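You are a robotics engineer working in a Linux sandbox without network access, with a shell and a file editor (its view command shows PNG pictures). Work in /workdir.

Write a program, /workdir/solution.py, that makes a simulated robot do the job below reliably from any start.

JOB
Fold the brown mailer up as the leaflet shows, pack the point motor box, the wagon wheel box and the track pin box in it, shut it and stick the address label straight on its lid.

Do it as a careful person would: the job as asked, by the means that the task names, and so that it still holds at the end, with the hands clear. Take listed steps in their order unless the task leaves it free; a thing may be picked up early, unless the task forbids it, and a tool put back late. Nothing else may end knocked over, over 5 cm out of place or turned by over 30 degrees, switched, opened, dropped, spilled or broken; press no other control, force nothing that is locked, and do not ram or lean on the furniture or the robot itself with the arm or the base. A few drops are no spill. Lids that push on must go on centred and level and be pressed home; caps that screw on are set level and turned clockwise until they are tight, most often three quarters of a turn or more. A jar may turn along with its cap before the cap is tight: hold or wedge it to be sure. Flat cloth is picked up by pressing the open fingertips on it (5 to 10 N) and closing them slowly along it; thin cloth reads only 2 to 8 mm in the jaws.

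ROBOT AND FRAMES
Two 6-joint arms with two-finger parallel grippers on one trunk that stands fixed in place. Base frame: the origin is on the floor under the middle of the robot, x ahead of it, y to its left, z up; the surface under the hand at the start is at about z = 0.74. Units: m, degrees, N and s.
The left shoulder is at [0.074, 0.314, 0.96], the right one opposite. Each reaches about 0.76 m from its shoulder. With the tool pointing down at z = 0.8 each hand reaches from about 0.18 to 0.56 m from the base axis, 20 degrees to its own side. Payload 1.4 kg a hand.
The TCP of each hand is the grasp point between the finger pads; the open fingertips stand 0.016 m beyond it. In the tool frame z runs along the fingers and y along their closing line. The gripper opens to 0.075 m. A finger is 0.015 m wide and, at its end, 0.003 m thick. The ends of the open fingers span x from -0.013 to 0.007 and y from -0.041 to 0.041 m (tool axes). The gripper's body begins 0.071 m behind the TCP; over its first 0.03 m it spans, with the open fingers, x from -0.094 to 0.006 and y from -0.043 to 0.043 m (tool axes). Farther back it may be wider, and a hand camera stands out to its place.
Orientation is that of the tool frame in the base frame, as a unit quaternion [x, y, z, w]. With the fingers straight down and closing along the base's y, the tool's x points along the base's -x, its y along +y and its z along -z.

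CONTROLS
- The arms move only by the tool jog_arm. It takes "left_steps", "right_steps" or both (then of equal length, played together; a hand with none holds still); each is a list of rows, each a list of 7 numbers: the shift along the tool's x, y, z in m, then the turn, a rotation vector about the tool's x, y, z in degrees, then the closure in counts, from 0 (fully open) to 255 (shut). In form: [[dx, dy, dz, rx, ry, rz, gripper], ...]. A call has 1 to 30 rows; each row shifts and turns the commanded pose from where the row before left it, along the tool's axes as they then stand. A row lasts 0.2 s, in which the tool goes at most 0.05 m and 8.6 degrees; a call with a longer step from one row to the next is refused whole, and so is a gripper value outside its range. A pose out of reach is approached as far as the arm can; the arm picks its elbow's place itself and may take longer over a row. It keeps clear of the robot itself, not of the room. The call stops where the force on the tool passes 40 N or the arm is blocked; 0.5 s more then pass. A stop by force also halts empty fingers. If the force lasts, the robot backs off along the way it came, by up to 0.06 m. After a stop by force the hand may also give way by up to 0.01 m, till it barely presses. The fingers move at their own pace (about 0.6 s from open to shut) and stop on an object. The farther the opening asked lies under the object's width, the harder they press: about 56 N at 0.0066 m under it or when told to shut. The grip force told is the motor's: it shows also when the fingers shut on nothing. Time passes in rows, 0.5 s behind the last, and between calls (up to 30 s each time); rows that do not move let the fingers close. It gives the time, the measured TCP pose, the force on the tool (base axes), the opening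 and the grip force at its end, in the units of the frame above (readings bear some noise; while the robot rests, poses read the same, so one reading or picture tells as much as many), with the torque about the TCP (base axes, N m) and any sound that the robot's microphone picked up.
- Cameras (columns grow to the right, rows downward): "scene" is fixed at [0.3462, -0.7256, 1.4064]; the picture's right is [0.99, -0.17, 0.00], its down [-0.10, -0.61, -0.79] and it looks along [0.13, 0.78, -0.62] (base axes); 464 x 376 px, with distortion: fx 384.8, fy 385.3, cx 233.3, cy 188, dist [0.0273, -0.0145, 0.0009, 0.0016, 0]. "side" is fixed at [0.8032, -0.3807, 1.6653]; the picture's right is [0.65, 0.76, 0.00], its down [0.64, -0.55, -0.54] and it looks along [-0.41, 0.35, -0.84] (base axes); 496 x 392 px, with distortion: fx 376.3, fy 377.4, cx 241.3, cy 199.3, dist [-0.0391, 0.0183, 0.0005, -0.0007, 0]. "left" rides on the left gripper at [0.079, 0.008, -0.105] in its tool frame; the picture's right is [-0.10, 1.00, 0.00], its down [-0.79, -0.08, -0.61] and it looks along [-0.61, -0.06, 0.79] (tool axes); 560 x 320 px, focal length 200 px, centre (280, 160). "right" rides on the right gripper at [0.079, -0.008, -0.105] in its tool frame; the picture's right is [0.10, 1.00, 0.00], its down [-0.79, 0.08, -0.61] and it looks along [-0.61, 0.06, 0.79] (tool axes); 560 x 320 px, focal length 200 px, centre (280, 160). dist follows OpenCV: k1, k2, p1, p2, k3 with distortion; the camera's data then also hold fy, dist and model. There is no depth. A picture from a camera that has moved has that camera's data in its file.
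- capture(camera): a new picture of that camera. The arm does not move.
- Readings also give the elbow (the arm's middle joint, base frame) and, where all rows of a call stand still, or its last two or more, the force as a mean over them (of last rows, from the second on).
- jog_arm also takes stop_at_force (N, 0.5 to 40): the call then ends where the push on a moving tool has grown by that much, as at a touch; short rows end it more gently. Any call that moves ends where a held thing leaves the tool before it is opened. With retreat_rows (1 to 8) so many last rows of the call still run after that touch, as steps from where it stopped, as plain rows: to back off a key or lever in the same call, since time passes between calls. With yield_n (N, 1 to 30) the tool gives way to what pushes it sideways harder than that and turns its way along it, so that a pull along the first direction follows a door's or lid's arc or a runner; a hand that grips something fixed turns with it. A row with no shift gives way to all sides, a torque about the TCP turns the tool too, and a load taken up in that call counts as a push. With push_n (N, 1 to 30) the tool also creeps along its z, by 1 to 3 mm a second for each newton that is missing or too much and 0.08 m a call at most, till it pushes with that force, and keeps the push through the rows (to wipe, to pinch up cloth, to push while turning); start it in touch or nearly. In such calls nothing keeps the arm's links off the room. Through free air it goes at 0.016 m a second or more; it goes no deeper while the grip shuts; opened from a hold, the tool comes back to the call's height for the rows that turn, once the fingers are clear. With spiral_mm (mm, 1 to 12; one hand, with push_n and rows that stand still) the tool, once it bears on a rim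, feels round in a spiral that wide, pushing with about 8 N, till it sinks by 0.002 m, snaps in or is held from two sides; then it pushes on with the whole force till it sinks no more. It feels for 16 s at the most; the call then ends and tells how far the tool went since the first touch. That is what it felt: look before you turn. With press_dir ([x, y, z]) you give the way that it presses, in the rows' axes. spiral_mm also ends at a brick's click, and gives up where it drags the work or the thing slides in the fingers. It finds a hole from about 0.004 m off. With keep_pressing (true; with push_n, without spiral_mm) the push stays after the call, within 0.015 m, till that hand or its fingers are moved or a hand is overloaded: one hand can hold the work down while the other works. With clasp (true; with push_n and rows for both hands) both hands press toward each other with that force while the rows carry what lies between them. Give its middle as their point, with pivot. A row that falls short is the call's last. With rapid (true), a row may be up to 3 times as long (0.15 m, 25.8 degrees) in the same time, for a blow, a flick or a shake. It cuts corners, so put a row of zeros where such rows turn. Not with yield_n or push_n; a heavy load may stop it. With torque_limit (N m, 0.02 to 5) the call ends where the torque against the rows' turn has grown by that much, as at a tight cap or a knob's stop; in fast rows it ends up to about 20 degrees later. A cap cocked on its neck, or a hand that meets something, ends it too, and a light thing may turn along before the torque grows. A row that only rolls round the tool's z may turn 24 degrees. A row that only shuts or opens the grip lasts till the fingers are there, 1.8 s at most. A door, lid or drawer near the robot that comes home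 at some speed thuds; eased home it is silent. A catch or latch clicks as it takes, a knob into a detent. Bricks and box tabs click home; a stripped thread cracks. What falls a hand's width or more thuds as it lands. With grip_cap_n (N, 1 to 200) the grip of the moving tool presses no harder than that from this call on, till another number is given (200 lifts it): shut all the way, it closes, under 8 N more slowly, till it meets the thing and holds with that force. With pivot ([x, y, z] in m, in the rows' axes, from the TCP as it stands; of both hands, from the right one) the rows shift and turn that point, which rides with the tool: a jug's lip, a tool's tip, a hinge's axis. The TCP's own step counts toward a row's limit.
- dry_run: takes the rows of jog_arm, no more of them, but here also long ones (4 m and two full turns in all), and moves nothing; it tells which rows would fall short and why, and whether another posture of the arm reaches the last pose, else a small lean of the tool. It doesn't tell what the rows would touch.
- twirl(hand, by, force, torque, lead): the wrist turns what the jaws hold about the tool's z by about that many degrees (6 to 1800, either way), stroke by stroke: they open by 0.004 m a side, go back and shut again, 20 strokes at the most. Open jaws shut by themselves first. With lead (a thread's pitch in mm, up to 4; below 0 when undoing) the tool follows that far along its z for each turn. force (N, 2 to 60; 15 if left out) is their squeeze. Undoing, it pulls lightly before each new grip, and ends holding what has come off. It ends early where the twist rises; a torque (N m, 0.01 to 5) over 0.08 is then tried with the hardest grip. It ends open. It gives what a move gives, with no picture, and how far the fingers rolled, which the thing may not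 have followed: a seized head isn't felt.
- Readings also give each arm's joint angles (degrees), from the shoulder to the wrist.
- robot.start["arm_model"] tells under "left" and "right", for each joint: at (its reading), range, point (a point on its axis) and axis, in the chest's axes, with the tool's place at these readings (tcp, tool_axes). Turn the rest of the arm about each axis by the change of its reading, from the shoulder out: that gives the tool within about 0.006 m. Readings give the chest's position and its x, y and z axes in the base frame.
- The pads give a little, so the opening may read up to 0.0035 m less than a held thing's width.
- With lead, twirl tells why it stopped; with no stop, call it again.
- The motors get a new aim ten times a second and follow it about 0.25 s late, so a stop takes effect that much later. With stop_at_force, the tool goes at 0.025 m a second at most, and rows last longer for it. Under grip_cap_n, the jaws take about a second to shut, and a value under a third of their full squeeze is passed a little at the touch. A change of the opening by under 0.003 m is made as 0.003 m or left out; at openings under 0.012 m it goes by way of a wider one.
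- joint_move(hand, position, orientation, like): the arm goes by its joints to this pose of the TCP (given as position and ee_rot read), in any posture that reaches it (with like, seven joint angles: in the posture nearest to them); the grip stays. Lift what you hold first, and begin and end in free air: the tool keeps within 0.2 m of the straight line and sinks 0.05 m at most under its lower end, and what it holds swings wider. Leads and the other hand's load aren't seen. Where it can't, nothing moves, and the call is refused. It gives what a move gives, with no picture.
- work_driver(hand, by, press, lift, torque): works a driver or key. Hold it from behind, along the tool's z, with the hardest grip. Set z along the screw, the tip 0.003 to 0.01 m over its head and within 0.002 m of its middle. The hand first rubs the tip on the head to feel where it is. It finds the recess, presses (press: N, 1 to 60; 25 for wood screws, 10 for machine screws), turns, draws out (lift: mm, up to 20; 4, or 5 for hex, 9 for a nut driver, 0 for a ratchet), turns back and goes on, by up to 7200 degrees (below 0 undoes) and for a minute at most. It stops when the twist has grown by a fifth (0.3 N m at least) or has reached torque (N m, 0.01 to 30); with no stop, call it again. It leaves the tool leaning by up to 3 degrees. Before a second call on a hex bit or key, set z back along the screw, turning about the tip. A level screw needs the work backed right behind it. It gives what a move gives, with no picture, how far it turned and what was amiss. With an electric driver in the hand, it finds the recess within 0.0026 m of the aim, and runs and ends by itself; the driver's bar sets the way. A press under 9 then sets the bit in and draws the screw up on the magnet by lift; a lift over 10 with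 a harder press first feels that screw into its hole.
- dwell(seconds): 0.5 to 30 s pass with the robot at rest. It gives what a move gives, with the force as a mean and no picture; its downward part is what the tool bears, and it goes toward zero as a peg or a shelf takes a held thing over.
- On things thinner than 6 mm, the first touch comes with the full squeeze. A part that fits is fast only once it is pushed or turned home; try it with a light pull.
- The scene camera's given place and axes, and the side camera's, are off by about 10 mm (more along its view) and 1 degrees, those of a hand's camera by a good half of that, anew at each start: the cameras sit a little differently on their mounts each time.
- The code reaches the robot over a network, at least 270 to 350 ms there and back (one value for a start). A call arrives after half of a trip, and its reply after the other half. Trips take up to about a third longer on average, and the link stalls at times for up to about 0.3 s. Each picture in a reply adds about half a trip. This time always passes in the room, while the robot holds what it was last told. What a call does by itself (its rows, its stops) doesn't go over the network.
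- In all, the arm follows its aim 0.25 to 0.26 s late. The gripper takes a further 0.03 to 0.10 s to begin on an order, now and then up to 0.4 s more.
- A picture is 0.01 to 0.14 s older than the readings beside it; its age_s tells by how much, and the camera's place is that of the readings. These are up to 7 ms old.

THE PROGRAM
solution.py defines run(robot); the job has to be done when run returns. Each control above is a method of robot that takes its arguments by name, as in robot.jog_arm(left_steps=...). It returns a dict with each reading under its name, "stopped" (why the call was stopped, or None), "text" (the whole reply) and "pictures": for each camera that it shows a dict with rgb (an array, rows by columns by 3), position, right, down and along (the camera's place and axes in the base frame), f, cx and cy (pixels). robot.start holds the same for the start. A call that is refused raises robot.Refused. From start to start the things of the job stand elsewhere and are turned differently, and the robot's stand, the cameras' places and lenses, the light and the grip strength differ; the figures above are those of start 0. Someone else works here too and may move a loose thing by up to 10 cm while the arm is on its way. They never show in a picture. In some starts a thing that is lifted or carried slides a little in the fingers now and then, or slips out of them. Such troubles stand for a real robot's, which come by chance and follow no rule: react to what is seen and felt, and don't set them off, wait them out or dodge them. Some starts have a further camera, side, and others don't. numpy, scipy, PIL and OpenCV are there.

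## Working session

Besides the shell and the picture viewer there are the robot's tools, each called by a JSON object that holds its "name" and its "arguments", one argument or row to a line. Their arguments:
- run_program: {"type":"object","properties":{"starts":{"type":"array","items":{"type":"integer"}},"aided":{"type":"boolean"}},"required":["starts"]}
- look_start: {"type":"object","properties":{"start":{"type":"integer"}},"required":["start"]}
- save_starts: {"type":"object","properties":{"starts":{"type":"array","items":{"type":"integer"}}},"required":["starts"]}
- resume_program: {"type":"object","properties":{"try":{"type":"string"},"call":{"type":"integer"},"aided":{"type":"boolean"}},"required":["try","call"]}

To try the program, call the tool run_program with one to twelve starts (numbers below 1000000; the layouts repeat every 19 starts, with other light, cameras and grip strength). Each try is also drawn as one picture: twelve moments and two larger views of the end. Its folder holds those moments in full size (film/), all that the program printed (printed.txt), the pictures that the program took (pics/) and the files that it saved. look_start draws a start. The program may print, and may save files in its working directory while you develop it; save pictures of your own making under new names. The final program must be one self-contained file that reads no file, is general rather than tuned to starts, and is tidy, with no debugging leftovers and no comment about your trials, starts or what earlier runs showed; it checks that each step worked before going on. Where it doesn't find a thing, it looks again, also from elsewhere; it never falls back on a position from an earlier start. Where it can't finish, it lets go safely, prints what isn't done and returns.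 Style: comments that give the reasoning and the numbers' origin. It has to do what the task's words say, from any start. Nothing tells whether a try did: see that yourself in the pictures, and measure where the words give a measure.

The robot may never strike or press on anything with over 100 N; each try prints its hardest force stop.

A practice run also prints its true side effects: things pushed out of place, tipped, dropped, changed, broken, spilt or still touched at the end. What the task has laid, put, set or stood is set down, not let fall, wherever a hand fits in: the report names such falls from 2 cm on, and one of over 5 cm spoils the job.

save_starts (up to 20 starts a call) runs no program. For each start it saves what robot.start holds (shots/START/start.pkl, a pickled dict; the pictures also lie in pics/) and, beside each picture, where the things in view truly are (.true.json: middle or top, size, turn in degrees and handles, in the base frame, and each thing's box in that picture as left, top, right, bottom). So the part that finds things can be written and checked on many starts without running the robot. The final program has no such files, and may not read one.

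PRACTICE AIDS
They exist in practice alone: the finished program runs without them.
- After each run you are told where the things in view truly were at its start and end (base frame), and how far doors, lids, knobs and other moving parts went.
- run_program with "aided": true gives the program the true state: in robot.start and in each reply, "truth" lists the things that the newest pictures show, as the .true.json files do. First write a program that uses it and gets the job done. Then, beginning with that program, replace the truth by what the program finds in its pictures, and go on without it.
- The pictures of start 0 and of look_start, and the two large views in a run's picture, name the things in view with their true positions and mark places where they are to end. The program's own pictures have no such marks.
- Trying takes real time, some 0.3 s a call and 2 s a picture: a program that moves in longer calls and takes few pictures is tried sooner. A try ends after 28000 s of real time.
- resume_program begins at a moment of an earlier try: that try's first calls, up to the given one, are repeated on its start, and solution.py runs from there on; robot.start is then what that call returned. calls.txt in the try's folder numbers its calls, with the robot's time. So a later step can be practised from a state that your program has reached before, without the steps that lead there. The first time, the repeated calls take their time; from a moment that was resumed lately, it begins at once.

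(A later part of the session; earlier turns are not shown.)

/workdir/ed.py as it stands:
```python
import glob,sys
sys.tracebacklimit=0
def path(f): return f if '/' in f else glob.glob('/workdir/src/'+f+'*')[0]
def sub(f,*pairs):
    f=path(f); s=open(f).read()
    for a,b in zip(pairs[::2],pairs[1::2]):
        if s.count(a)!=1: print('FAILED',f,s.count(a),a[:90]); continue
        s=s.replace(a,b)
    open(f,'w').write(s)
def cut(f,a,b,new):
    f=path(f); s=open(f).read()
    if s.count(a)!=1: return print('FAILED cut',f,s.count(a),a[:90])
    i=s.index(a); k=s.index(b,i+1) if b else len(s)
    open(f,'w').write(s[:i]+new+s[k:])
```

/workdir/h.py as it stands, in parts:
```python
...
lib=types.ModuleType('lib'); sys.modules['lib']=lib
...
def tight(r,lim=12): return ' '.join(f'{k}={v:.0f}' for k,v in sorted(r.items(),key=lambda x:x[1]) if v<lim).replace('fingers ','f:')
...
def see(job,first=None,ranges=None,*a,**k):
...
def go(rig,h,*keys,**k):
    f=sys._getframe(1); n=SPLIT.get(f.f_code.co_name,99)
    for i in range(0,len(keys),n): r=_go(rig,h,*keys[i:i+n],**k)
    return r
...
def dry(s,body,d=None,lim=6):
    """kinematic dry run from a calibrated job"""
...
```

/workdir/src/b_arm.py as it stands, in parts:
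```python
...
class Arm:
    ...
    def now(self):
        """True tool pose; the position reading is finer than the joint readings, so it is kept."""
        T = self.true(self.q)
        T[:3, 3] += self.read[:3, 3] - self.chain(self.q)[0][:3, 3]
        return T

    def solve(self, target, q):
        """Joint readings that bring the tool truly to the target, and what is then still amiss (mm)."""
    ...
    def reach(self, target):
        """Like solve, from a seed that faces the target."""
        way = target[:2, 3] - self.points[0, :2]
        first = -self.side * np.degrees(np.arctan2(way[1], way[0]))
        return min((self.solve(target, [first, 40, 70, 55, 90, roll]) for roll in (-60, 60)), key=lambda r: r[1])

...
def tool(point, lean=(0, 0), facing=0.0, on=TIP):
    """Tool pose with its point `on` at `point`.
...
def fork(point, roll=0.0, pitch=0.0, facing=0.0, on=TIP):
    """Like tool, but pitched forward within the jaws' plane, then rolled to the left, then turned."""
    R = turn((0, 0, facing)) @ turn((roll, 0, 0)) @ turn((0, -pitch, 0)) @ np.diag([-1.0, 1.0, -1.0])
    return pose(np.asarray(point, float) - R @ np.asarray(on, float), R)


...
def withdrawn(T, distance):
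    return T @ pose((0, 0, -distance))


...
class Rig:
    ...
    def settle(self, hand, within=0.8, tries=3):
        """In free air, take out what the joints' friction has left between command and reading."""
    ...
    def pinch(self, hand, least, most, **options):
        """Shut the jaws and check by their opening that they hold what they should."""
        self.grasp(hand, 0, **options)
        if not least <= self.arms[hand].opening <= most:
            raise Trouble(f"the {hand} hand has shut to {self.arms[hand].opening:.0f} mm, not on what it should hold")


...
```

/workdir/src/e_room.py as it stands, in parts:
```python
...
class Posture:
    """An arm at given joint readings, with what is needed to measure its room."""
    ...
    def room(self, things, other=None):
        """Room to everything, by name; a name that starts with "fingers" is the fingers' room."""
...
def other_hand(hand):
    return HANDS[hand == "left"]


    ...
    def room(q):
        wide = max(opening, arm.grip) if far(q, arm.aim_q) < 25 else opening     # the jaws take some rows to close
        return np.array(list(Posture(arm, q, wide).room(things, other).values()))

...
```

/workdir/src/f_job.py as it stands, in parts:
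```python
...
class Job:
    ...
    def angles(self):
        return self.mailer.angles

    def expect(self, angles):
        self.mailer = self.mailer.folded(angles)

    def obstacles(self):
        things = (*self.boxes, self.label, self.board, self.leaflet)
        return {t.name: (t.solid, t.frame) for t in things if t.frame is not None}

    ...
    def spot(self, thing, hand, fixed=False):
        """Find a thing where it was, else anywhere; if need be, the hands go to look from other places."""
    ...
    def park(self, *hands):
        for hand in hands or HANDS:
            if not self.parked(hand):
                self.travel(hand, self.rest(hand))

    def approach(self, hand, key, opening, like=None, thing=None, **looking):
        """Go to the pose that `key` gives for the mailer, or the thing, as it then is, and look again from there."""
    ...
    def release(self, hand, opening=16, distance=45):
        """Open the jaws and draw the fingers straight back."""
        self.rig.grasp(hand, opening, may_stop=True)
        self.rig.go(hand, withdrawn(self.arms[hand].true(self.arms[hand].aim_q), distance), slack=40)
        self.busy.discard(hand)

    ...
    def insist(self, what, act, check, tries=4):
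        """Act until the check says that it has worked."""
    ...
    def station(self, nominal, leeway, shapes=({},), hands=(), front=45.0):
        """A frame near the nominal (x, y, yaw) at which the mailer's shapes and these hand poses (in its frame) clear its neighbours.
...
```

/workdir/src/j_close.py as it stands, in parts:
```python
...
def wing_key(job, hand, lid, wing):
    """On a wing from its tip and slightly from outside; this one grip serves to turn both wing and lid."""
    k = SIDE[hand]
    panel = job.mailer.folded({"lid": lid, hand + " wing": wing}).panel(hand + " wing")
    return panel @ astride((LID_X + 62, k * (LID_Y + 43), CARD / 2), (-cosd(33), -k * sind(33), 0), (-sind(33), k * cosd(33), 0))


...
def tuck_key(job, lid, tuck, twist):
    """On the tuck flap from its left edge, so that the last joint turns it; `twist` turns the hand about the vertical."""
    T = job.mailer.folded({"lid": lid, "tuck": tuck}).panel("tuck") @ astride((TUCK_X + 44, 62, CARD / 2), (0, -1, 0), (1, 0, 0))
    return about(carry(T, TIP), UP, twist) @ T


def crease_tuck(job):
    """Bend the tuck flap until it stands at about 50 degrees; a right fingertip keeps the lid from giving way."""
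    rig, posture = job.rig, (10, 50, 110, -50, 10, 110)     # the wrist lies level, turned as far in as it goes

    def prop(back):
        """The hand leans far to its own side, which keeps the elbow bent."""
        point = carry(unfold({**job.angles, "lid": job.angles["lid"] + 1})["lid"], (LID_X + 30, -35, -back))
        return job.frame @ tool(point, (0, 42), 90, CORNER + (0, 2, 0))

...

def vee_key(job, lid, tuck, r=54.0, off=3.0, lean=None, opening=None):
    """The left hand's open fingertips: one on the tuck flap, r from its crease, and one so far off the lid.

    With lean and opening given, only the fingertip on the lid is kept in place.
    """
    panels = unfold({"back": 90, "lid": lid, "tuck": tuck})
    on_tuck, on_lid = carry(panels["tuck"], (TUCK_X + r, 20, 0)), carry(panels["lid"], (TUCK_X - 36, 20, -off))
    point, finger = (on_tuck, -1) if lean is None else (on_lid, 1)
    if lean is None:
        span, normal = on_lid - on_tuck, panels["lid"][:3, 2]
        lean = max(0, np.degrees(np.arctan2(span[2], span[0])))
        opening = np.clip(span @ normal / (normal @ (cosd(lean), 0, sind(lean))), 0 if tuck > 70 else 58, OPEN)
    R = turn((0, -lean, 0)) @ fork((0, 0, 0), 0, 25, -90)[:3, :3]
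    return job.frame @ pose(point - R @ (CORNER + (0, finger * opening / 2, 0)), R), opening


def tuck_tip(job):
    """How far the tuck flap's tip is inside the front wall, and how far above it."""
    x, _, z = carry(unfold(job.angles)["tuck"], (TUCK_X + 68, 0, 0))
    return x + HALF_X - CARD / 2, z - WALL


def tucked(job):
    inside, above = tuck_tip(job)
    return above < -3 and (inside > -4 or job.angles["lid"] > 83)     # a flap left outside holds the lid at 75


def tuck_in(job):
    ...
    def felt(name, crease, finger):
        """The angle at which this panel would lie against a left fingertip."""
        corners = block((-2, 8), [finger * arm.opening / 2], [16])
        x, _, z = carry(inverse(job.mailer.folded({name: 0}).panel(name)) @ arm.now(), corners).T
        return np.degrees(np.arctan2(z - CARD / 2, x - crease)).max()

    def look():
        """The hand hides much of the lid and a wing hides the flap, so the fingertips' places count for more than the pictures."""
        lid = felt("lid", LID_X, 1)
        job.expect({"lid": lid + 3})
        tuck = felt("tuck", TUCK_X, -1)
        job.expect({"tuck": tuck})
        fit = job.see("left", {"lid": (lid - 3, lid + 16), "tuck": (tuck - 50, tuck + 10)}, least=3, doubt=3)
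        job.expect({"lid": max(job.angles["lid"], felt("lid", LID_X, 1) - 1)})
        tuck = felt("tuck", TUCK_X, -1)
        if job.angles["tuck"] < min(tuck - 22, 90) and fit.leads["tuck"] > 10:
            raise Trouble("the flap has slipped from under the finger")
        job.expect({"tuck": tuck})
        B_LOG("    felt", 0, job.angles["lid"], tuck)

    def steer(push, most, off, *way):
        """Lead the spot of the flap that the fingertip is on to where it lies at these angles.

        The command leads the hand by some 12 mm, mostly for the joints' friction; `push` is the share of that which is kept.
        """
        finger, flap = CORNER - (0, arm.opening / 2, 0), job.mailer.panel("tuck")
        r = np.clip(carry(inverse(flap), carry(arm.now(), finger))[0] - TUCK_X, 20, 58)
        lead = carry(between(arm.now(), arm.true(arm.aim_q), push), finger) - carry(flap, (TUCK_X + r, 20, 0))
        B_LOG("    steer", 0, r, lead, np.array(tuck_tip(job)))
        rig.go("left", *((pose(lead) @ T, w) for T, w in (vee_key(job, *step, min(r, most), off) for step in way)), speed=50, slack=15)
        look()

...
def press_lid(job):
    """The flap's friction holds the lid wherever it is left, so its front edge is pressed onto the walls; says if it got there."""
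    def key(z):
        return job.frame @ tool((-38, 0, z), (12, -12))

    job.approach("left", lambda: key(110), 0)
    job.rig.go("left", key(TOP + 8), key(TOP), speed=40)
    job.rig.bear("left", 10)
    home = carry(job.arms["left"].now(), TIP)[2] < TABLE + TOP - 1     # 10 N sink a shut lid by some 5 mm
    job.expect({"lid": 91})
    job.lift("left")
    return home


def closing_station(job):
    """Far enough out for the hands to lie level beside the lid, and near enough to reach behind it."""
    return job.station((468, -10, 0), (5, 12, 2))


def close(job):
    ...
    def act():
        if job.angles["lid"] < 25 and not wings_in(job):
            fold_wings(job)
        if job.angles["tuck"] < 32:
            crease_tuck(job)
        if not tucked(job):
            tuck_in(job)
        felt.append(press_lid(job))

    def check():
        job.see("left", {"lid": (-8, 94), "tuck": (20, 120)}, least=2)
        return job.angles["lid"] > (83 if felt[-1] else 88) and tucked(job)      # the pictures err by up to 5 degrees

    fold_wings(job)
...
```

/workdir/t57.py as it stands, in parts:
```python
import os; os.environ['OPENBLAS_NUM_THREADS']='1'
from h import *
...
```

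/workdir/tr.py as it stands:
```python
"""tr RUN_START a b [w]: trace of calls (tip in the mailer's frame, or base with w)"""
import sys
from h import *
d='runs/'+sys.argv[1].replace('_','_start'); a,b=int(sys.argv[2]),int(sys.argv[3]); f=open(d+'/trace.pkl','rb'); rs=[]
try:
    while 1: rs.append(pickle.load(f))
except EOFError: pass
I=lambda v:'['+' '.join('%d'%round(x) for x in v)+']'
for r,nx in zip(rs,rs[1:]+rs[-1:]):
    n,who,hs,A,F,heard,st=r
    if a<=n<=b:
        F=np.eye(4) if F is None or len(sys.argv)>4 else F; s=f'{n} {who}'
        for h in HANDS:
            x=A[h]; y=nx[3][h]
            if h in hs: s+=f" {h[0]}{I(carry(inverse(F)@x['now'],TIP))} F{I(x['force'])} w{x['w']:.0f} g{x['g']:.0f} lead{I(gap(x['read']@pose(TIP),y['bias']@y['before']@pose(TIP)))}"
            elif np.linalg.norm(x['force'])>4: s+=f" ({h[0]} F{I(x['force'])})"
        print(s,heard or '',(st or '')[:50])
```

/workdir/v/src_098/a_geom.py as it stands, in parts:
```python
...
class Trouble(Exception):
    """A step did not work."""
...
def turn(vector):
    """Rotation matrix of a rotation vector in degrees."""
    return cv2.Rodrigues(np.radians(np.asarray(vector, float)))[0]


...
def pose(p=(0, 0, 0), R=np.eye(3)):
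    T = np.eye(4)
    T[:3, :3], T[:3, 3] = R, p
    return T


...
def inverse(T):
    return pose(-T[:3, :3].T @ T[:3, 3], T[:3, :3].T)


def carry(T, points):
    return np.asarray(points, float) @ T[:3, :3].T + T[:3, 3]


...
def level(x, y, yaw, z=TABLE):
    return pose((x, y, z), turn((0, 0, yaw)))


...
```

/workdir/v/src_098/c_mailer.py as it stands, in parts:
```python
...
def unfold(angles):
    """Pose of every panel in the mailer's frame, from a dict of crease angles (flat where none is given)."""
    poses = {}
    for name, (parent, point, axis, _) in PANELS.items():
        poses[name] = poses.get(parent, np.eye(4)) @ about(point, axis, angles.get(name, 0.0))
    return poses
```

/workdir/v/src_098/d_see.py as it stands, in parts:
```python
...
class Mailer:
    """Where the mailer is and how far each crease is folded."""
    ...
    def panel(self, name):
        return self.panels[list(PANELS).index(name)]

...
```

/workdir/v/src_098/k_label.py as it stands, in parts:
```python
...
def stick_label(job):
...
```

View /workdir/v/a.png

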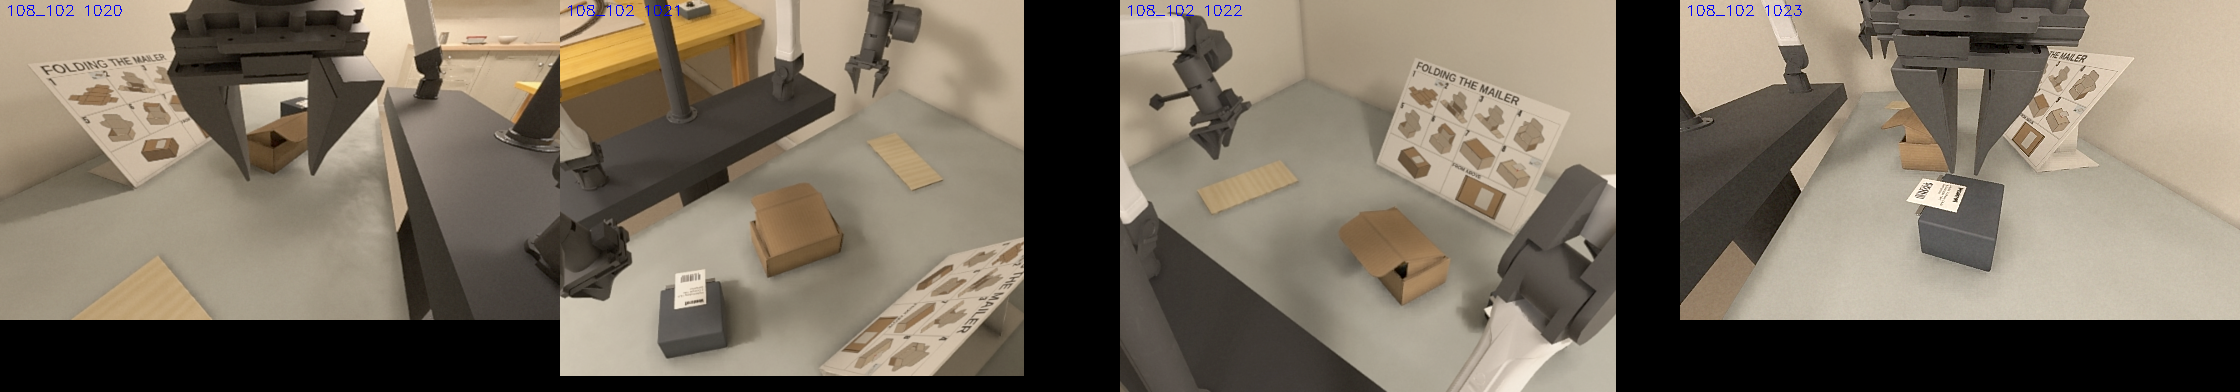

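```bash
cd /workdir; cat > t82.py <<'EOF'
import os; os.environ['OPENBLAS_NUM_THREADS']='1'
from h import *
import multiprocessing as mp
def f(d):
    job=pickle.load(open(d,'rb'))[1]; out=[d.split('/')[1].replace('start','')+' e%d,%d'%(job.arms['left'].errors[12],job.arms['right'].errors[12])]
    for a in job.arms.values(): a.trim=np.eye(4)
    for X,Y,W in eval(sys.argv[1]):
        job.mailer=Mailer(level(X,Y,W),{**job.angles,'lid':0,'tuck':0})
        m=[];el=[]
        for hand in HANDS:
            arm=job.arms[hand]; q=arm.reach(withdrawn(wing_key(job,hand,2,0),45))[0]
            for lid,w in ((2,0),(30,0),(62,0),(10,0),(10,45),(10,90),(41,90)):
                q,miss=arm.solve(wing_key(job,hand,lid,w),q); m.append(miss); el.append(q[2])
            q,miss=arm.solve(withdrawn(wing_key(job,hand,41,90),45),q); m.append(miss)
        posture=(10, 50, 110, -50, 10, 110); arm=job.arms['left']
        job.mailer=Mailer(level(X+4,Y,W),job.angles)
        def beside(twist):
            keys = [tuck_key(job, 39, tuck, twist) for tuck in (0, 14)]
            return pose(keys[0][:3, 3], keys[1][:3, :3])
        a, b = (arm.solve(beside(twist), posture)[0][4] for twist in (15, 25)); tw=15 + (9 - a) * 10 / (b - a); twist=np.clip(tw,-6,16)
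        q,mt=arm.solve(withdrawn(beside(twist),40),posture)
        for t in (14,40,70,98,54): q,miss=arm.solve(tuck_key(job,38,t,twist),q); mt=max(mt,miss)
        T=level(X+12,Y-3,W-2)@pose((HALF_X + 14, -22, 64), turn((0, 10, 0))) @ fork((0, 0, 0), 0, 52, 90, CORNER)
        out.append(f"| w{max(m):.0f} e{min(el):.0f} t{tw:.0f} m{mt:.0f} b{job.arms['right'].reach(T)[0][2]:.0f}")
    print(*out,flush=True)
mp.Pool(2).map(f,sorted(glob.glob('runs/108_*/ck_pin.pkl')+glob.glob('runs/098_*/ck_pin.pkl')),1)
EOF
python3 t82.py "[(468,-10,0),(458,-10,0),(448,-10,0),(438,-10,0),(458,-25,-3)]"; grep -h -A3 "bear 0 10" runs/{094,095,098,108}_*/log.txt | grep -B1 "check.*lid=" | grep -v "^--" | paste - - | sed -E 's/ +/ /g; s/bear 0 10 \[.*\] ([0-9.]+)\s+\[[0-9]+\]/\1/' | cut -c1-90 | sort -n | sed -n '1p;15p;25,60p'; grep -n "^TABLE" src/*.py
```

```text
098_84 e5,0 | w0 e64 t0 m7 b41 | w0 e69 t-0 m7 b50 | w0 e73 t-0 m7 b56 | w0 e77 t-0 m7 b62 | w0 e62 t1 m7 b59
098_77 e4,-18 | w0 e56 t4 m7 b22 | w0 e62 t4 m7 b32 | w0 e67 t3 m7 b43 | w0 e71 t3 m7 b51 | w0 e64 t5 m7 b47
098_87 e5,0 | w0 e61 t1 m7 b41 | w0 e66 t1 m7 b49 | w0 e70 t1 m7 b56 | w0 e75 t0 m8 b62 | w0 e60 t2 m7 b58
098_85 e4,-16 | w0 e55 t3 m8 b22 | w0 e61 t3 m8 b32 | w0 e66 t3 m8 b43 | w0 e70 t2 m8 b51 | w0 e63 t4 m8 b47
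098_88 e11,-2 | w0 e59 t1 m7 b37 | w0 e64 t1 m7 b46 | w0 e69 t1 m7 b54 | w0 e73 t1 m7 b60 | w0 e63 t2 m7 b56
098_89 e12,11 | w0 e66 t-1 m4 b49 | w0 e71 t-1 m4 b56 | w0 e75 t-2 m4 b61 | w0 e79 t-3 m4 b67 | w0 e64 t-1 m4 b64
098_90 e-7,-6 | w0 e60 t3 m7 b34 | w0 e65 t3 m7 b44 | w0 e69 t3 m7 b52 | w0 e73 t2 m7 b58 | w0 e57 t4 m7 b55
098_91 e-13,-6 | w0 e53 t2 m7 b34 | w0 e59 t2 m7 b45 | w0 e64 t2 m7 b52 | w0 e69 t1 m7 b59 | w0 e50 t3 m7 b55
098_92 e5,-3 | w0 e59 t-1 m7 b38 | w0 e64 t-1 m7 b47 | w0 e69 t-1 m7 b54 | w0 e73 t-2 m7 b60 | w0 e59 t-0 m7 b57
098_94 e-4,-4 | w0 e59 t3 m6 b37 | w0 e64 t3 m6 b46 | w0 e69 t3 m6 b53 | w0 e73 t2 m6 b60 | w0 e56 t4 m6 b56
108_101 e10,0 | w0 e64 t-0 m4 b41 | w0 e68 t-0 m4 b49 | w0 e73 t-1 m4 b56 | w0 e77 t-1 m4 b61 | w0 e65 t1 m4 b58
108_100 e4,19 | w0 e64 t0 m4 b56 | w0 e69 t0 m4 b62 | w0 e73 t-0 m4 b67 | w0 e77 t-1 m4 b72 | w0 e61 t1 m4 b69
108_102 e-6,-10 | w0 e60 t2 m8 b30 | w0 e65 t2 m8 b42 | w0 e70 t2 m8 b50 | w0 e74 t2 m8 b57 | w0 e57 t3 m8 b53
108_105 e-3,-8 | w0 e58 t2 m7 b30 | w0 e64 t2 m7 b42 | w0 e68 t2 m7 b50 | w0 e73 t2 m7 b56 | w0 e58 t3 m7 b53
108_113 e-3,-3 | w0 e61 t3 m5 b38 | w0 e66 t3 m6 b47 | w0 e70 t3 m6 b54 | w0 e75 t3 m6 b60 | w0 e58 t4 m5 b57
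108_112 e7,-5 | w0 e60 t5 m7 b34 | w0 e65 t4 m7 b44 | w0 e70 t4 m7 b52 | w0 e74 t4 m7 b58 | w0 e63 t5 m7 b55
108_95 e0,8 | w0 e63 t1 m6 b48 | w0 e68 t0 m6 b55 | w0 e72 t0 m6 b61 | w0 e76 t0 m7 b66 | w0 e60 t1 m6 b63
108_123 e4,-15 | w0 e53 t3 m8 b22 | w0 e59 t3 m8 b34 | w0 e64 t3 m8 b44 | w0 e68 t2 m8 b52 | w0 e61 t4 m8 b48
108_96 e4,-19 | w0 e50 t4 m7 b22 | w0 e57 t4 m7 b29 | w0 e62 t4 m7 b42 | w0 e67 t3 m7 b50 | w0 e59 t5 m7 b46
108_97 e-5,-14 | w0 e58 t-1 m7 b22 | w0 e63 t-1 m7 b37 | w0 e68 t-1 m7 b46 | w0 e72 t-1 m7 b54 | w0 e58 t0 m7 b49
108_98 e0,8 | w0 e61 t0 m7 b48 | w0 e66 t0 m7 b55 | w0 e70 t0 m7 b61 | w0 e74 t-0 m7 b66 | w0 e58 t1 m7 b63
108_99 e9,11 | w0 e67 t-0 m7 b50 | w0 e72 t-1 m8 b56 | w0 e76 t-1 m8 b62 | w0 e80 t-1 m8 b67 | w0 e65 t0 m7 b64
 825.7 check 4v 0.70/618 e[ 2. -2. 1.] lid=90/91 tuck=90/88
 826.8 check 4v 0.78/483 e[-3. 2. 1.] lid=90/91 tuck=90/88 Linner=90/85
 827.2 check 4v 0.81/501 e[-5. -0. 1.] lid=89/91 tuck=87/88
 827.2 check 4v 0.81/550 e[ 2. -4. 0.] lid=86/91 tuck=87/88
 827.2 check 4v 0.81/553 e[ 1. -5. 0.] lid=86/91 tuck=88/88
 827.2 check 4v 0.81/666 e[-1. 2. 0.] lid=90/91 tuck=90/88
 827.2 check 4v 0.82/578 e[ 0. -5. -0.] lid=89/91 tuck=90/88 Rinner=90/85
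 827.4 check 4v 0.78/525 e[ 0. 3. -0.] lid=89/91 tuck=90/88
 827.4 check 4v 0.80/568 e[2. 2. 0.] lid=89/92 tuck=90/88
 827.5 check 4v 0.75/651 e[ 0. 2. -0.] lid=89/91 tuck=90/88 Linner=90/85
 827.5 check 4v 0.79/558 e[ 1. -5. 0.] lid=87/91 tuck=88/88
 827.6 check 4v 0.76/559 e[ 1. -1. -1.] lid=89/91 tuck=90/88 Rinner=90/85
 827.6 check 4v 0.79/701 e[ 2. 2. -0.] lid=88/91 tuck=92/88 Linner=90/85 Rinner=90/85
 827.7 check 4v 0.81/550 e[ 2. -4. 0.] lid=87/91 tuck=88/88
 827.9 check 4v 0.77/500 e[ 1. -2. -0.] lid=89/91 tuck=90/88
 827.9 check 4v 0.79/557 e[-0. -2. 0.] lid=88/91 tuck=90/88
 827.9 check 4v 0.80/694 e[-1. 0. -0.] lid=89/91 tuck=87/88 Rinner=90/85
 834.3 check 2v 0.80/400 e[-5. 3. 2.] lid=78/77 tuck=45/44
src/a_geom.py:13:TABLE = 740.0                       # height of the table top, from the task
```

```bash
cd /workdir; cat > t83.py <<'EOF'
import os; os.environ['OPENBLAS_NUM_THREADS']='1'
from h import *
import multiprocessing as mp
X=eval(sys.argv[1])
def f(d):
    lib.closing_station=lambda job:job.station(X,(5,12,2))
    s=int(d.split('start')[1].split('/')[0])
    def body(job):
        for a in job.arms.values(): a.trim=np.eye(4)
        lib.close(job); lib.stick_label(job)
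    dry(s,body,d,lim=14)
mp.Pool(2).map(f,sorted(glob.glob(sys.argv[2])),1)
EOF
time python3 t83.py "(450,-10,0)" 'runs/108_*/ck_pin.pkl' 2>&1 | cut -c1-330
```

```text
    grip -3 (45, 24, 1)
101 wings(450,-10,0) tuck(450,-10,0) shut(450,-10,0) stuck(450,-10,0) | carry_along:l:left wing=-2 carry_along:l:lid=-2 tuck_in:r:right wing=3 crease_tuck:r:lid=3 tuck_in:r:lid=4 crease_tuck:r:tuck=5 crease_tuck:r:right wing=5 carry_along:l:tuck=5 fold_wings:r:tuck=5 fold_wings:l:tuck=5 tuck_in:l:tuck=6 leave_wall:l:left wing=11
    grip -8 (38, 12, 1)
100 wings(450,-10,-0) tuck(450,-10,-0) shut(450,-10,-0) stuck(450,-10,-0) | carry_along:l:lid=-1 carry_along:l:left wing=-1 tuck_in:r:right wing=3 crease_tuck:r:lid=4 tuck_in:r:lid=4 crease_tuck:r:tuck=5 crease_tuck:r:right wing=5 fold_wings:l:tuck=5 fold_wings:r:tuck=5 tuck_in:l:tuck=6 tuck_in:l:other arm=7 carry_along:l:tuck=9
102 wings(450,-10,-0) tuck(450,-10,-0) shut(450,-10,-0) stuck(450,-10,-0) | carry_along:l:left wing=-1 carry_along:l:lid=-0 tuck_in:r:right wing=3 crease_tuck:r:lid=4 tuck_in:r:lid=4 crease_tuck:r:tuck=5 crease_tuck:r:right wing=5 tuck_in:l:tuck=5 fold_wings:r:tuck=5 fold_wings:l:tuck=5 carry_along:l:tuck=7 Job.travel:l:tuck=11 
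    grip -4 (38, 12, 1)
105 wings(450,-10,0) tuck(450,-10,0) shut(450,-10,0) stuck(450,-10,0) | carry_along:l:left wing=-1 carry_along:l:lid=-1 tuck_in:r:right wing=3 crease_tuck:r:lid=3 tuck_in:r:lid=3 crease_tuck:r:tuck=5 crease_tuck:r:right wing=5 fold_wings:l:tuck=5 fold_wings:r:tuck=5 tuck_in:l:tuck=6 carry_along:l:tuck=8 Job.approach:r:f:leaflet=
112 wings(450,-10,-0) tuck(450,-10,-0) shut(450,-10,-0) stuck(450,-10,-0) | carry_along:l:left wing=-2 carry_along:l:lid=-0 tuck_in:r:right wing=3 crease_tuck:r:lid=3 tuck_in:r:lid=3 crease_tuck:r:tuck=5 crease_tuck:r:right wing=5 fold_wings:l:tuck=5 fold_wings:r:tuck=5 tuck_in:l:tuck=6 carry_along:l:tuck=7 leave_wall:l:left win
113 wings(450,-10,0) tuck(450,-10,0) shut(450,-10,0) stuck(450,-10,0) | carry_along:l:left wing=-2 carry_along:l:lid=-1 tuck_in:r:right wing=3 crease_tuck:r:lid=4 tuck_in:r:lid=4 crease_tuck:r:tuck=5 tuck_in:l:tuck=5 crease_tuck:r:right wing=5 fold_wings:r:tuck=5 fold_wings:l:tuck=5 carry_along:l:tuck=6 Job.travel:l:tuck=11 leav
95 wings(450,-10,0) tuck(450,-10,0) shut(450,-10,0) stuck(450,-10,0) | carry_along:l:left wing=-1 carry_along:l:lid=-1 tuck_in:r:right wing=3 crease_tuck:r:lid=4 tuck_in:r:lid=4 fold_wings:l:tuck=5 crease_tuck:r:tuck=5 fold_wings:r:tuck=5 crease_tuck:r:right wing=5 tuck_in:l:tuck=5 carry_along:l:tuck=8 tuck_in:l:other arm=8 Job.
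    grip -3 (38, 12, 1)
123 wings(450,-10,-0) tuck(450,-10,-0) shut(450,-10,-0) stuck(450,-10,-0) | carry_along:l:left wing=-6 carry_along:l:lid=-5 tuck_in:r:lid=3 tuck_in:r:right wing=3 crease_tuck:r:lid=3 carry_along:l:tuck=4 crease_tuck:r:tuck=4 crease_tuck:r:right wing=5 fold_wings:l:tuck=5 fold_wings:r:tuck=5 tuck_in:l:tuck=6 grip_wall:l:left wing
96 wings(450,-10,-0) tuck(450,-10,-0) shut(450,-10,-0) stuck(450,-10,-0) | carry_along:l:left wing=-8 carry_along:l:lid=-7 carry_along:l:tuck=2 tuck_in:r:lid=2 crease_tuck:r:lid=3 tuck_in:r:right wing=3 crease_tuck:r:tuck=4 crease_tuck:r:right wing=5 fold_wings:l:tuck=5 fold_wings:r:tuck=5 tuck_in:l:tuck=6 Job.travel:l:tuck=11 g
97 wings(450,-10,0) tuck(450,-10,0) shut(450,-10,0) stuck(450,-10,0) | carry_along:l:lid=-1 carry_along:l:left wing=-1 tuck_in:r:right wing=3 crease_tuck:r:lid=4 tuck_in:r:lid=4 crease_tuck:r:tuck=5 tuck_in:l:tuck=5 crease_tuck:r:right wing=5 fold_wings:l:tuck=5 fold_wings:r:tuck=5 carry_along:l:tuck=9 Job.travel:l:tuck=11 leave
98 wings(450,-10,-0) tuck(450,-10,-0) shut(450,-10,-0) stuck(450,-10,-0) | carry_along:l:lid=-1 carry_along:l:left wing=-1 tuck_in:r:right wing=3 tuck_in:r:lid=3 crease_tuck:r:lid=3 crease_tuck:r:tuck=5 crease_tuck:r:right wing=5 fold_wings:l:tuck=5 fold_wings:r:tuck=5 tuck_in:l:tuck=6 carry_along:l:tuck=9 tuck_in:l:other arm=9 
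99 wings(450,-10,-0) tuck(450,-10,-0) shut(450,-10,-0) stuck(450,-10,-0) | carry_along:l:left wing=-2 carry_along:l:lid=-1 tuck_in:r:right wing=3 crease_tuck:r:lid=4 tuck_in:r:lid=4 crease_tuck:r:tuck=5 tuck_in:l:tuck=5 crease_tuck:r:right wing=5 fold_wings:l:tuck=5 fold_wings:r:tuck=5 carry_along:l:tuck=6 tuck_in:l:other arm=8 
real	0m41.092s
user	1m20.526s
sys	0m0.112s
```

```bash
cd /workdir; cat > t84.py <<'EOF'
from h import *
job=pickle.load(open('runs/108_start99/ck_pin.pkl','rb'))[1]
print(job.arms['left'].limits.tolist())
for X in (468,450,430):
    job.mailer=Mailer(level(X,-10,0),{**job.angles,'lid':0,'tuck':0})
    for hand in HANDS:
        arm=job.arms[hand]; arm.trim=np.eye(4); q=arm.reach(withdrawn(wing_key(job,hand,2,0),45))[0]; o=[]
        for lid,w in ((2,0),(62,0),(10,0),(10,90),(41,90)):
            q,miss=arm.solve(wing_key(job,hand,lid,w),q); r=Posture(arm,q,0).room(job.obstacles(),Posture(job.arms[other_hand(hand)])); o.append(str(q.round().astype(int))+tight(r,40))
        print(X,hand,*o)
EOF
python3 t84.py
```

```text
[[-148.0, 173.0], [-88.0, 118.0], [2.0, 175.0], [-88.0, 88.0], [2.0, 178.0], [-118.0, 118.0]]
468 left [ 16  42  67  56  61 -68]leaflet=36 [ 28  25 152 -66  84 -74]stand=19 [ 18  32  85  40  63 -67] [ 37  21 109  10 116  32] [ 47  29 141 -60 136  20]stand=21 table=29
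468 right [ 14  41  69  56  60 -77]other arm=3 [ 25  23 154 -68  81 -81]stand=21 other arm=27 [ 15  31  87  40  62 -76]other arm=1 [ 35  19 112   8 114  24]other arm=-15 [ 45  27 145 -64 134  13]other arm=8 stand=22 table=29
450 left [ 17  38  75  52  61 -67] [ 30  23 156 -69  86 -73]stand=19 [ 18  29  91  37  63 -67] [ 39  18 112  10 117  33] [ 49  27 144 -60 138  22]stand=22 table=29
450 right [ 15  36  77  52  60 -76]other arm=3 [ 27  22 158 -70  82 -81]stand=21 other arm=28 [ 16  27  93  37  62 -76]other arm=3 [ 36  16 116   8 115  25]other arm=-15 [ 47  25 148 -64 136  14]other arm=17 stand=23 table=29
430 left [ 18  33  83  49  61 -67] [ 33  22 160 -71  88 -72]stand=19 [ 19  24  97  35  64 -66] [ 41  15 116  10 118  35] [ 52  25 147 -60 141  23]stand=21 table=29
430 right [ 16  32  84  49  60 -76]other arm=4 [ 29  20 162 -73  84 -80]stand=21 other arm=29 [ 17  23  99  35  63 -75]other arm=4 [ 38  13 119   8 116  27]other arm=-17 [ 50  24 151 -64 139  16]stand=19 other arm=27 table=29
```

```bash
cd /workdir; python3 tr.py 108_95 776 792 w | cut -c1-150; python3 tr.py 108_123 932 941 w| cut -c1-150; python3 tr.py 108_98 834 850 w| cut -c1-150; python3 tr.py 108_112 336 347| cut -c1-170; python3 tr.py 108_123 377 383| cut -c1-170
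```

```text
776 settle:386 peel_label:45 r[447 -361 814] F[0 -1 -1] w32 g0 lead[2 -2 3 0 0 1]  
777 settle:386 peel_label:45 r[447 -362 815] F[0 0 0] w32 g0 lead[2 -1 2 0 0 0]  
778 settle:386 peel_label:45 r[447 -360 815] F[-1 0 1] w32 g0 lead[1 -1 2 0 0 0]  
780 peel_label:49 stick_label:113 r[477 -364 818] F[-1 0 0] w32 g0 lead[1 0 1 0 0 1]  
781 settle:386 peel_label:50 r[477 -363 817] F[-1 0 0] w32 g0 lead[1 0 1 0 0 0]  
782 grasp:389 peel_label:54 r[477 -364 817] F[-1 0 0] w20 g0 lead[1 0 1 0 0 0]  
783 grasp:389 peel_label:54 r[476 -364 816] F[0 0 -1] w16 g0 lead[2 0 2 0 0 0]  
784 grasp:389 peel_label:54 r[476 -363 815] F[0 0 0] w12 g0 lead[2 -1 3 0 0 0]  
785 grasp:389 peel_label:54 r[475 -363 814] F[-3 1 3] w8 g6 lead[3 -1 4 0 0 0]  
786 grasp:389 peel_label:54 r[480 -365 820] F[-4 1 5] w4 g2 lead[0 0 0 0 0 0]  stopped in row 1 (right hand): the held thing left
787 grasp:389 peel_label:54 r[480 -365 821] F[2 0 1] w4 g1 lead[-3 1 -4 1 1 0]  
788 grasp:389 peel_label:54 r[486 -366 829] F[-2 1 4] w0 g56 lead[0 0 0 0 0 0]  stopped in row 1 (right hand): the force on the to
789 grasp:389 pinch:393 r[486 -366 829] F[2 0 0] w0 g56 lead[0 0 0 0 0 0]  
790 peel_label:56 stick_label:113 r[432 -358 907] F[0 0 -1] w0 g56 lead[0 -1 3 0 0 -1]  
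791 grasp:389 pinch:393 r[432 -358 907] F[0 0 -1] w0 g56 lead[0 -1 3 0 0 -1]  
792 travel:133 approach:168 r[451 -35 904] F[0 -1 0] w0 g56 lead[2 0 2 0 -1 0]  
933 travel:133 approach:168 r[426 -414 841] F[0 0 0] w0 g40 lead[2 2 -1 0 0 0]  
935 approach:175 peel_label:42 r[425 -414 840] F[-1 0 0] w0 g40 lead[1 2 0 0 0 0]  
936 settle:386 approach:176 r[426 -412 841] F[-1 0 0] w0 g40 lead[1 2 -1 0 0 0]  
937 settle:386 approach:176 r[426 -412 840] F[0 0 0] w0 g40 lead[1 2 0 0 0 0]  
938 touch:356 peel_label:43 r[429 -411 822] F[0 0 0] w10 g0 lead[0 0 0 0 0 0]  stopped in row 7 (right hand): the force on the to
939 bear:350 touch:357 r[426 -412 818] F[0 0 2] w0 g0 lead[3 0 2 0 -1 0]  
940 bear:350 touch:357 r[427 -412 818] F[-1 0 2] w0 g0 lead[2 0 2 0 -1 0]  
941 bear:350 touch:357 r[428 -411 818] F[-1 0 2] w0 g0 lead[1 0 1 0 -1 0]  
834 settle:386 peel_label:50 r[500 -441 817] F[0 1 1] w32 g0 lead[-2 -2 2 0 0 -1]  
835 grasp:389 peel_label:54 r[500 -442 817] F[0 0 0] w20 g0 lead[-1 -2 2 0 0 -1]  
836 grasp:389 peel_label:54 r[498 -442 815] F[-1 0 0] w16 g0 lead[0 -2 4 0 -1 -1]  
837 grasp:389 peel_label:54 r[497 -442 814] F[-1 0 0] w12 g0 lead[1 -2 5 -1 -1 0]  
838 grasp:389 peel_label:54 r[501 -443 818] F[-4 1 4] w8 g0 lead[0 0 0 0 0 0]  stopped in row 1 (right hand): the held thing left
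839 grasp:389 peel_label:54 r[500 -442 817] F[1 0 0] w8 g0 lead[-1 1 0 0 0 0]  
840 grasp:389 peel_label:54 r[504 -443 822] F[-4 1 4] w4 g0 lead[0 0 0 0 0 0]  stopped in row 1 (right hand): the held thing left
841 grasp:389 peel_label:54 r[500 -441 818] F[-1 0 0] w4 g0 lead[0 0 -1 0 0 0]  
842 grasp:389 peel_label:54 r[499 -442 818] F[-3 1 3] w0 g39 lead[0 0 0 0 0 0]  stopped in row 1 (right hand): the force on the to
843 grasp:389 pinch:393 r[499 -442 818] F[0 0 0] w0 g40 lead[0 0 0 0 0 0]  
844 let_go:263 insist:284 l[437 -13 838] F[-1 1 0] w14 g0 lead[2 1 2 0 -1 0]  
845 let_go:270 insist:284 l[431 -7 881] F[0 1 -1] w14 g0 lead[1 1 4 0 -1 0]  
846 let_go:263 insist:284 r[504 -443 824] F[0 -1 1] w14 g0 lead[-5 1 -6 0 1 0]  
847 let_go:270 insist:284 r[503 -442 868] F[0 0 -1] w14 g0 lead[0 -1 1 0 0 0]  
848 travel:133 park:162 l[322 372 951] F[1 0 0] w14 g0 lead[-2 -2 -1 -1 -1 0]  
849 travel:133 park:162 r[322 -370 950] F[0 0 0] w14 g0 lead[-2 0 0 0 0 0]  
850 travel:133 approach:168 r[460 -34 876] F[-2 -2 0] w75 g0 lead[2 1 0 0 -1 0]  
336 travel:133 approach:168 (l F[0 2 21]) r[-126 -34 19] F[-1 -1 1] w30 g0 lead[2 1 1 0 0 0]  
338 approach:175 fold:153 (l F[0 3 21]) r[-126 -32 19] F[1 -1 0] w30 g0 lead[2 -1 2 0 0 0]  
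339 settle:386 approach:176 (l F[-1 3 21]) r[-124 -34 20] F[-1 1 -1] w30 g0 lead[1 -1 2 0 0 0]  
340 settle:386 approach:176 (l F[-1 3 21]) r[-124 -34 21] F[0 0 -1] w30 g0 lead[0 0 1 0 0 0]  
341 settle:386 approach:176 (l F[1 2 21]) r[-125 -33 21] F[1 0 -1] w30 g0 lead[0 0 0 0 0 0]  
342 skim:370 fold:154 (l F[0 3 21]) r[-122 -35 14] F[0 0 0] w30 g0 lead[1 2 0 0 0 0]  
343 touch:356 skim:371 (l F[0 3 21]) r[-125 -36 8] F[-1 0 6] w30 g0 lead[0 1 -1 0 0 0]  
344 bear:350 touch:357 (l F[0 3 21]) r[-125 -36 8] F[-2 -2 5] w30 g0 lead[0 1 -1 0 0 0]  
345 skim:372 fold:154 (l F[0 3 20]) r[-124 -36 9] F[-6 -2 10] w30 g1 lead[9 5 4 1 -2 0]  
346 fold:155 stand_up:183 (l F[-1 1 4]) r[-125 -36 8] F[-3 0 8] w30 g0 lead[0 0 0 0 0 0]  stopped in row 2 (right hand): the force on the to
347 let_go:263 insist:284 l[-5 38 25] F[0 0 0] w14 g0 lead[-5 10 -17 4 0 0] (r F[-6 0 11])  
377 settle:386 approach:176 (l F[0 2 20]) r[-126 -34 20] F[0 -1 1] w30 g0 lead[0 -1 -1 0 0 0]  
378 skim:370 fold:154 (l F[0 2 21]) r[-122 -36 14] F[0 0 0] w30 g0 lead[0 1 -2 0 0 0]  
379 touch:356 skim:371 (l F[0 3 21]) r[-125 -36 8] F[-1 -1 6] w30 g0 lead[-1 1 -3 0 0 0]  
380 bear:350 touch:357 (l F[0 3 20]) r[-125 -36 8] F[-2 0 4] w30 g0 lead[-1 1 -3 0 1 0]  
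381 skim:372 fold:154 (l F[0 3 20]) r[-125 -36 9] F[-4 -1 5] w30 g0 lead[4 4 0 1 -1 0]  
382 fold:155 stand_up:183 r[-124 -37 8] F[-3 0 8] w30 g0 lead[0 0 0 0 0 0]  stopped in row 2 (right hand): the force on the to
383 let_go:263 insist:284 l[-4 40 25] F[0 0 0] w14 g0 lead[-4 8 -14 4 0 0] (r F[-4 0 10])  
```

```bash
cd /workdir; cp -r src v/src_108; cat > e1.py <<'EOF'
from ed import *
cut('j_close','def crease_tuck(job):','def vee_key(','''def take_flap(job):
    """Pinch the tuck flap's left edge; returns the hand's twist."""
    posture = (10, 50, 110, -50, 10, 110)       # the wrist lies level, turned as far in as it goes

    def beside(twist):
        """The wrist does not turn as far back as the flap stands; the closing jaws gather it in."""
        keys = [tuck_key(job, job.angles["lid"], tuck, twist) for tuck in (job.angles["tuck"], max(job.angles["tuck"], 14))]
        return pose(keys[0][:3, 3], keys[1][:3, :3])

    # The wrist's middle joint goes no lower than 2 degrees and loses 5 on the way, so it starts at 9 however the mailer lies.
    a, b = (job.arms["left"].solve(beside(twist), posture)[0][4] for twist in (15, 25))
    twist = np.clip(15 + (9 - a) * 10 / (b - a), -6, 16)
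    job.approach("left", lambda: withdrawn(beside(twist), 40), 40, like=posture,
                 ranges={name: job.angles[name] + np.array([-8, 8]) for name in ("lid", "tuck")}, doubt=3)
    gathered = tuck_key(job, job.angles["lid"] + 2, max(job.angles["tuck"], 14), twist)
    job.rig.go("left", beside(twist), (gathered, 10), speed=60, slack=25)
    job.rig.pinch("left", 0.8, 4.5)
    return twist


def crease_tuck(job):
    """Bend the tuck flap until it stands at about 50 degrees; a right fingertip keeps the lid from giving way."""
    rig = job.rig

    def prop(back):
        """The hand leans far to its own side, which keeps the elbow bent."""
        point = carry(unfold({**job.angles, "lid": job.angles["lid"] + 1})["lid"], (LID_X + 30, -35, -back))
        return job.frame @ tool(point, (0, 42), 90, CORNER + (0, 2, 0))

    def act():
        job.approach("right", lambda: prop(20), 0)
        rig.go("right", prop(0), speed=40)
        rig.settle("right")
        job.busy.add("right")
        twist = take_flap(job)
        lid, tuck = max(job.angles["lid"] - 2, 38), max(job.angles["tuck"], 14)
        job.expect({"lid": lid, "tuck": 54})
        rig.go("left", *(tuck_key(job, lid, a, twist) for a in (*np.linspace(tuck, 98, 7)[1:], 84, 70, 54)), speed=70, slack=25)
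        job.release("left", 25, 40)
        rig.go("right", prop(30))
        job.busy.clear()
        job.expect({"tuck": 48})

    def check():
        job.see("left", {"lid": (20, 80), "tuck": (-10, 90)}, least=2)
        return job.angles["tuck"] > 32

    job.insist("creasing the tuck flap", act, check)


def raise_lid(job):
    """A lid that has gone down with the flap outside stays there by the wings' friction, so it is lifted by the flap."""
    twist, tuck = take_flap(job), max(job.angles["tuck"], 40)
    way = (*np.linspace(job.angles["lid"], 26, 5)[1:], 40)      # its crease springs back by some 15 degrees
    job.rig.go("left", *(tuck_key(job, lid, tuck, twist) for lid in way), speed=60, slack=25)
    job.expect({"lid": 40, "tuck": tuck})
    job.release("left", 25, 40)
    job.see("left", {"lid": (20, 80), "tuck": (-10, 90)}, least=2)


''')
sub('j_close','''{"lid": (lid - 3, lid + 16), "tuck": (tuck - 50, tuck + 10)}''','''{"lid": (lid - 3, max(lid + 16, 84)), "tuck": (min(tuck - 50, 25), tuck + 10)}''',
'''        job.expect({"tuck": tuck})
        B_LOG("    felt", 0, job.angles["lid"], tuck)
''','''        job.expect({"tuck": tuck})
        B_LOG("    felt", 0, job.angles["lid"], tuck)
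        if tuck_tip(job)[0] < -15 and (job.angles["lid"] > 62 or spot() < 28):     # pushing on would only sink it farther
            raise Trouble("the lid gives way before the flap does")
''',
'''    def look():
        """The hand hides''','''    def spot():
        """How far from its crease the fingertip is on the flap."""
        return carry(inverse(job.mailer.panel("tuck")) @ arm.now(), CORNER - (0, arm.opening / 2, 0))[0] - TUCK_X

    def look():
        """The hand hides''',
'''        finger, flap = CORNER - (0, arm.opening / 2, 0), job.mailer.panel("tuck")
        r = np.clip(carry(inverse(flap), carry(arm.now(), finger))[0] - TUCK_X, 20, 58)
''','''        finger, flap, r = CORNER - (0, arm.opening / 2, 0), job.mailer.panel("tuck"), np.clip(spot(), 20, 58)
''',
'''< TABLE + TOP - 1     # 10 N sink a shut lid by some 5 mm''','''< TABLE + TOP     # 10 N sink a shut lid by some 4 mm''',
'''    """Far enough out for the hands to lie level beside the lid, and near enough to reach behind it."""
    return job.station((468, -10, 0), (5, 12, 2))''','''    """Far enough out for the hands to lie level beside the lid, and near enough to reach behind it with the elbow well bent."""
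    return job.station((452, -10, 0), (5, 12, 2))''',
'''        if job.angles["tuck"] < 32:
            crease_tuck(job)
''','''        if job.angles["lid"] > 52 and not tucked(job):
            raise_lid(job)
        if job.angles["tuck"] < 32:
            crease_tuck(job)
''',
'''        job.see("left", {"lid": (-8, 94), "tuck": (20, 120)}, least=2)
        return job.angles["lid"] > (83 if felt[-1] else 88) and tucked(job)      # the pictures err by up to 5 degrees
''','''        """In the pictures the walls' top edges can pass for a shut lid's, so it must have been felt to be down as well."""
        job.see("left", {"lid": (-8, 94 if felt[-1] else 82), "tuck": (20, 120)}, least=2)
        return felt[-1] and job.angles["lid"] > 83 and tucked(job)      # the pictures err by up to 5 degrees
''')
EOF
python3 e1.py; cat > t86.py <<'EOF'
import os; os.environ['OPENBLAS_NUM_THREADS']='1'
from h import *
import multiprocessing as mp
def f(d):
    s=int(d.split('start')[1].split('/')[0])
    def body(job):
        for a in job.arms.values(): a.trim=np.eye(4)
        job.busy.clear(); job.park()
        for X,W,lid,tuck in ((462,-3,75,45),(470,-15,58,50),(470,-15,72,32)):
            job.mailer=Mailer(level(X,-12,W),job.angles); job.expect({'lid':lid,'tuck':tuck}); lib.raise_lid(job); job.park()
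    dry(s,body,d,lim=10)
mp.Pool(2).map(f,sorted(glob.glob(sys.argv[1])),1)
EOF
python3 t86.py 'runs/108_*/ck_tuck.pkl' 2>&1 | cut -c1-300
```

```text
100  | take_flap:l:table=10
101  | Job.approach:l:board=7 take_flap:l:board=8 take_flap:l:table=10
105  | take_flap:l:table=10
102  | take_flap:l:table=8
112 ^^^^^^^^^^^^^^^^^^^^ File "/workdir/src/f_job.py", line 121, in travel raise Trouble(f"the {hand} hand cannot reach {np.round(target[:3, 3])}") lib.Trouble: the left hand cannot reach [401. 127. 839.] | 
113  | take_flap:l:table=9
123  | 
95  | take_flap:l:table=8
97  | take_flap:l:table=7
96  | 
98  | take_flap:l:table=10
99  | take_flap:l:table=9
```

```bash
cd /workdir; cat > t87.py <<'EOF'
from h import *
for s in (112,99):
  job=pickle.load(open(f'runs/108_start{s}/ck_tuck.pkl','rb'))[1]; arm=job.arms['left']; arm.trim=np.eye(4); posture=(10, 50, 110, -50, 10, 110)
  for X,W,lid,tuck in ((462,-3,75,45),(470,-15,58,50),(470,-15,72,32),(456,0,39,14)):
    job.mailer=Mailer(level(X,-12,W),job.angles); o=[]
    for tw in (-6,4,15,25):
        q,m=arm.solve(withdrawn(tuck_key(job,lid,tuck,tw),40),posture); o.append(f'{tw}:{q.round().astype(int)} {m:.0f}')
    print(s,lid,tuck,W,*o)
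EOF
python3 t87.py
```

```text
112 75 45 -3 -6:[  4  64  82  83   4 -82] 11 4:[  3  54 131 -86   4  48] 7 15:[  2  50 140 -86  11  44] 11 25:[  3  45 148 -86  21  42] 24
112 58 50 -15 -6:[  5  56 116 -86   4  73] 72 4:[  2  63  74  83   4 -60] 20 15:[  1  48 125 -71   4  57] 17 25:[ -1  49 131 -86   7  65] 3
112 72 32 -15 -6:[  4  67  70  83   9 -56] 40 4:[  2  66  76  83   4 -61] 20 15:[  0  46 124 -42   4  35] 18 25:[ -1  53 132 -86   6  64] 5
112 39 14 0 -6:[ 3 57 79 83  4 -4] 14 4:[  3  43 129 -75   4 116] 3 15:[  3  39 140 -82  15 116] 9 25:[  4  35 149 -86  26 116] 15
99 75 45 -3 -6:[  6  65  83  83   5 -80] 7 4:[  5  54 131 -86   7  52] 3 15:[  5  49 141 -86  17  48] 14 25:[  6  44 148 -86  27  47] 27
99 58 50 -15 -6:[  6  57 113 -86   4  79] 54 4:[  4  55 117 -86   4  76] 28 15:[  2  53 122 -86   4  74] 0 25:[  2  48 133 -86  13  68] 4
99 72 32 -15 -6:[  6  60 115 -86   4  78] 55 4:[  4  66  76  83   8 -58] 17 15:[  2  57 123 -86   4  73] 1 25:[  1  52 134 -86  12  68] 6
99 39 14 0 -6:[ 6 58 80 83  4 -3] 4 4:[  5  42 130 -71  10 116] 6 15:[  5  36 141 -77  21 116] 14 25:[  7  33 150 -84  32 116] 21
```

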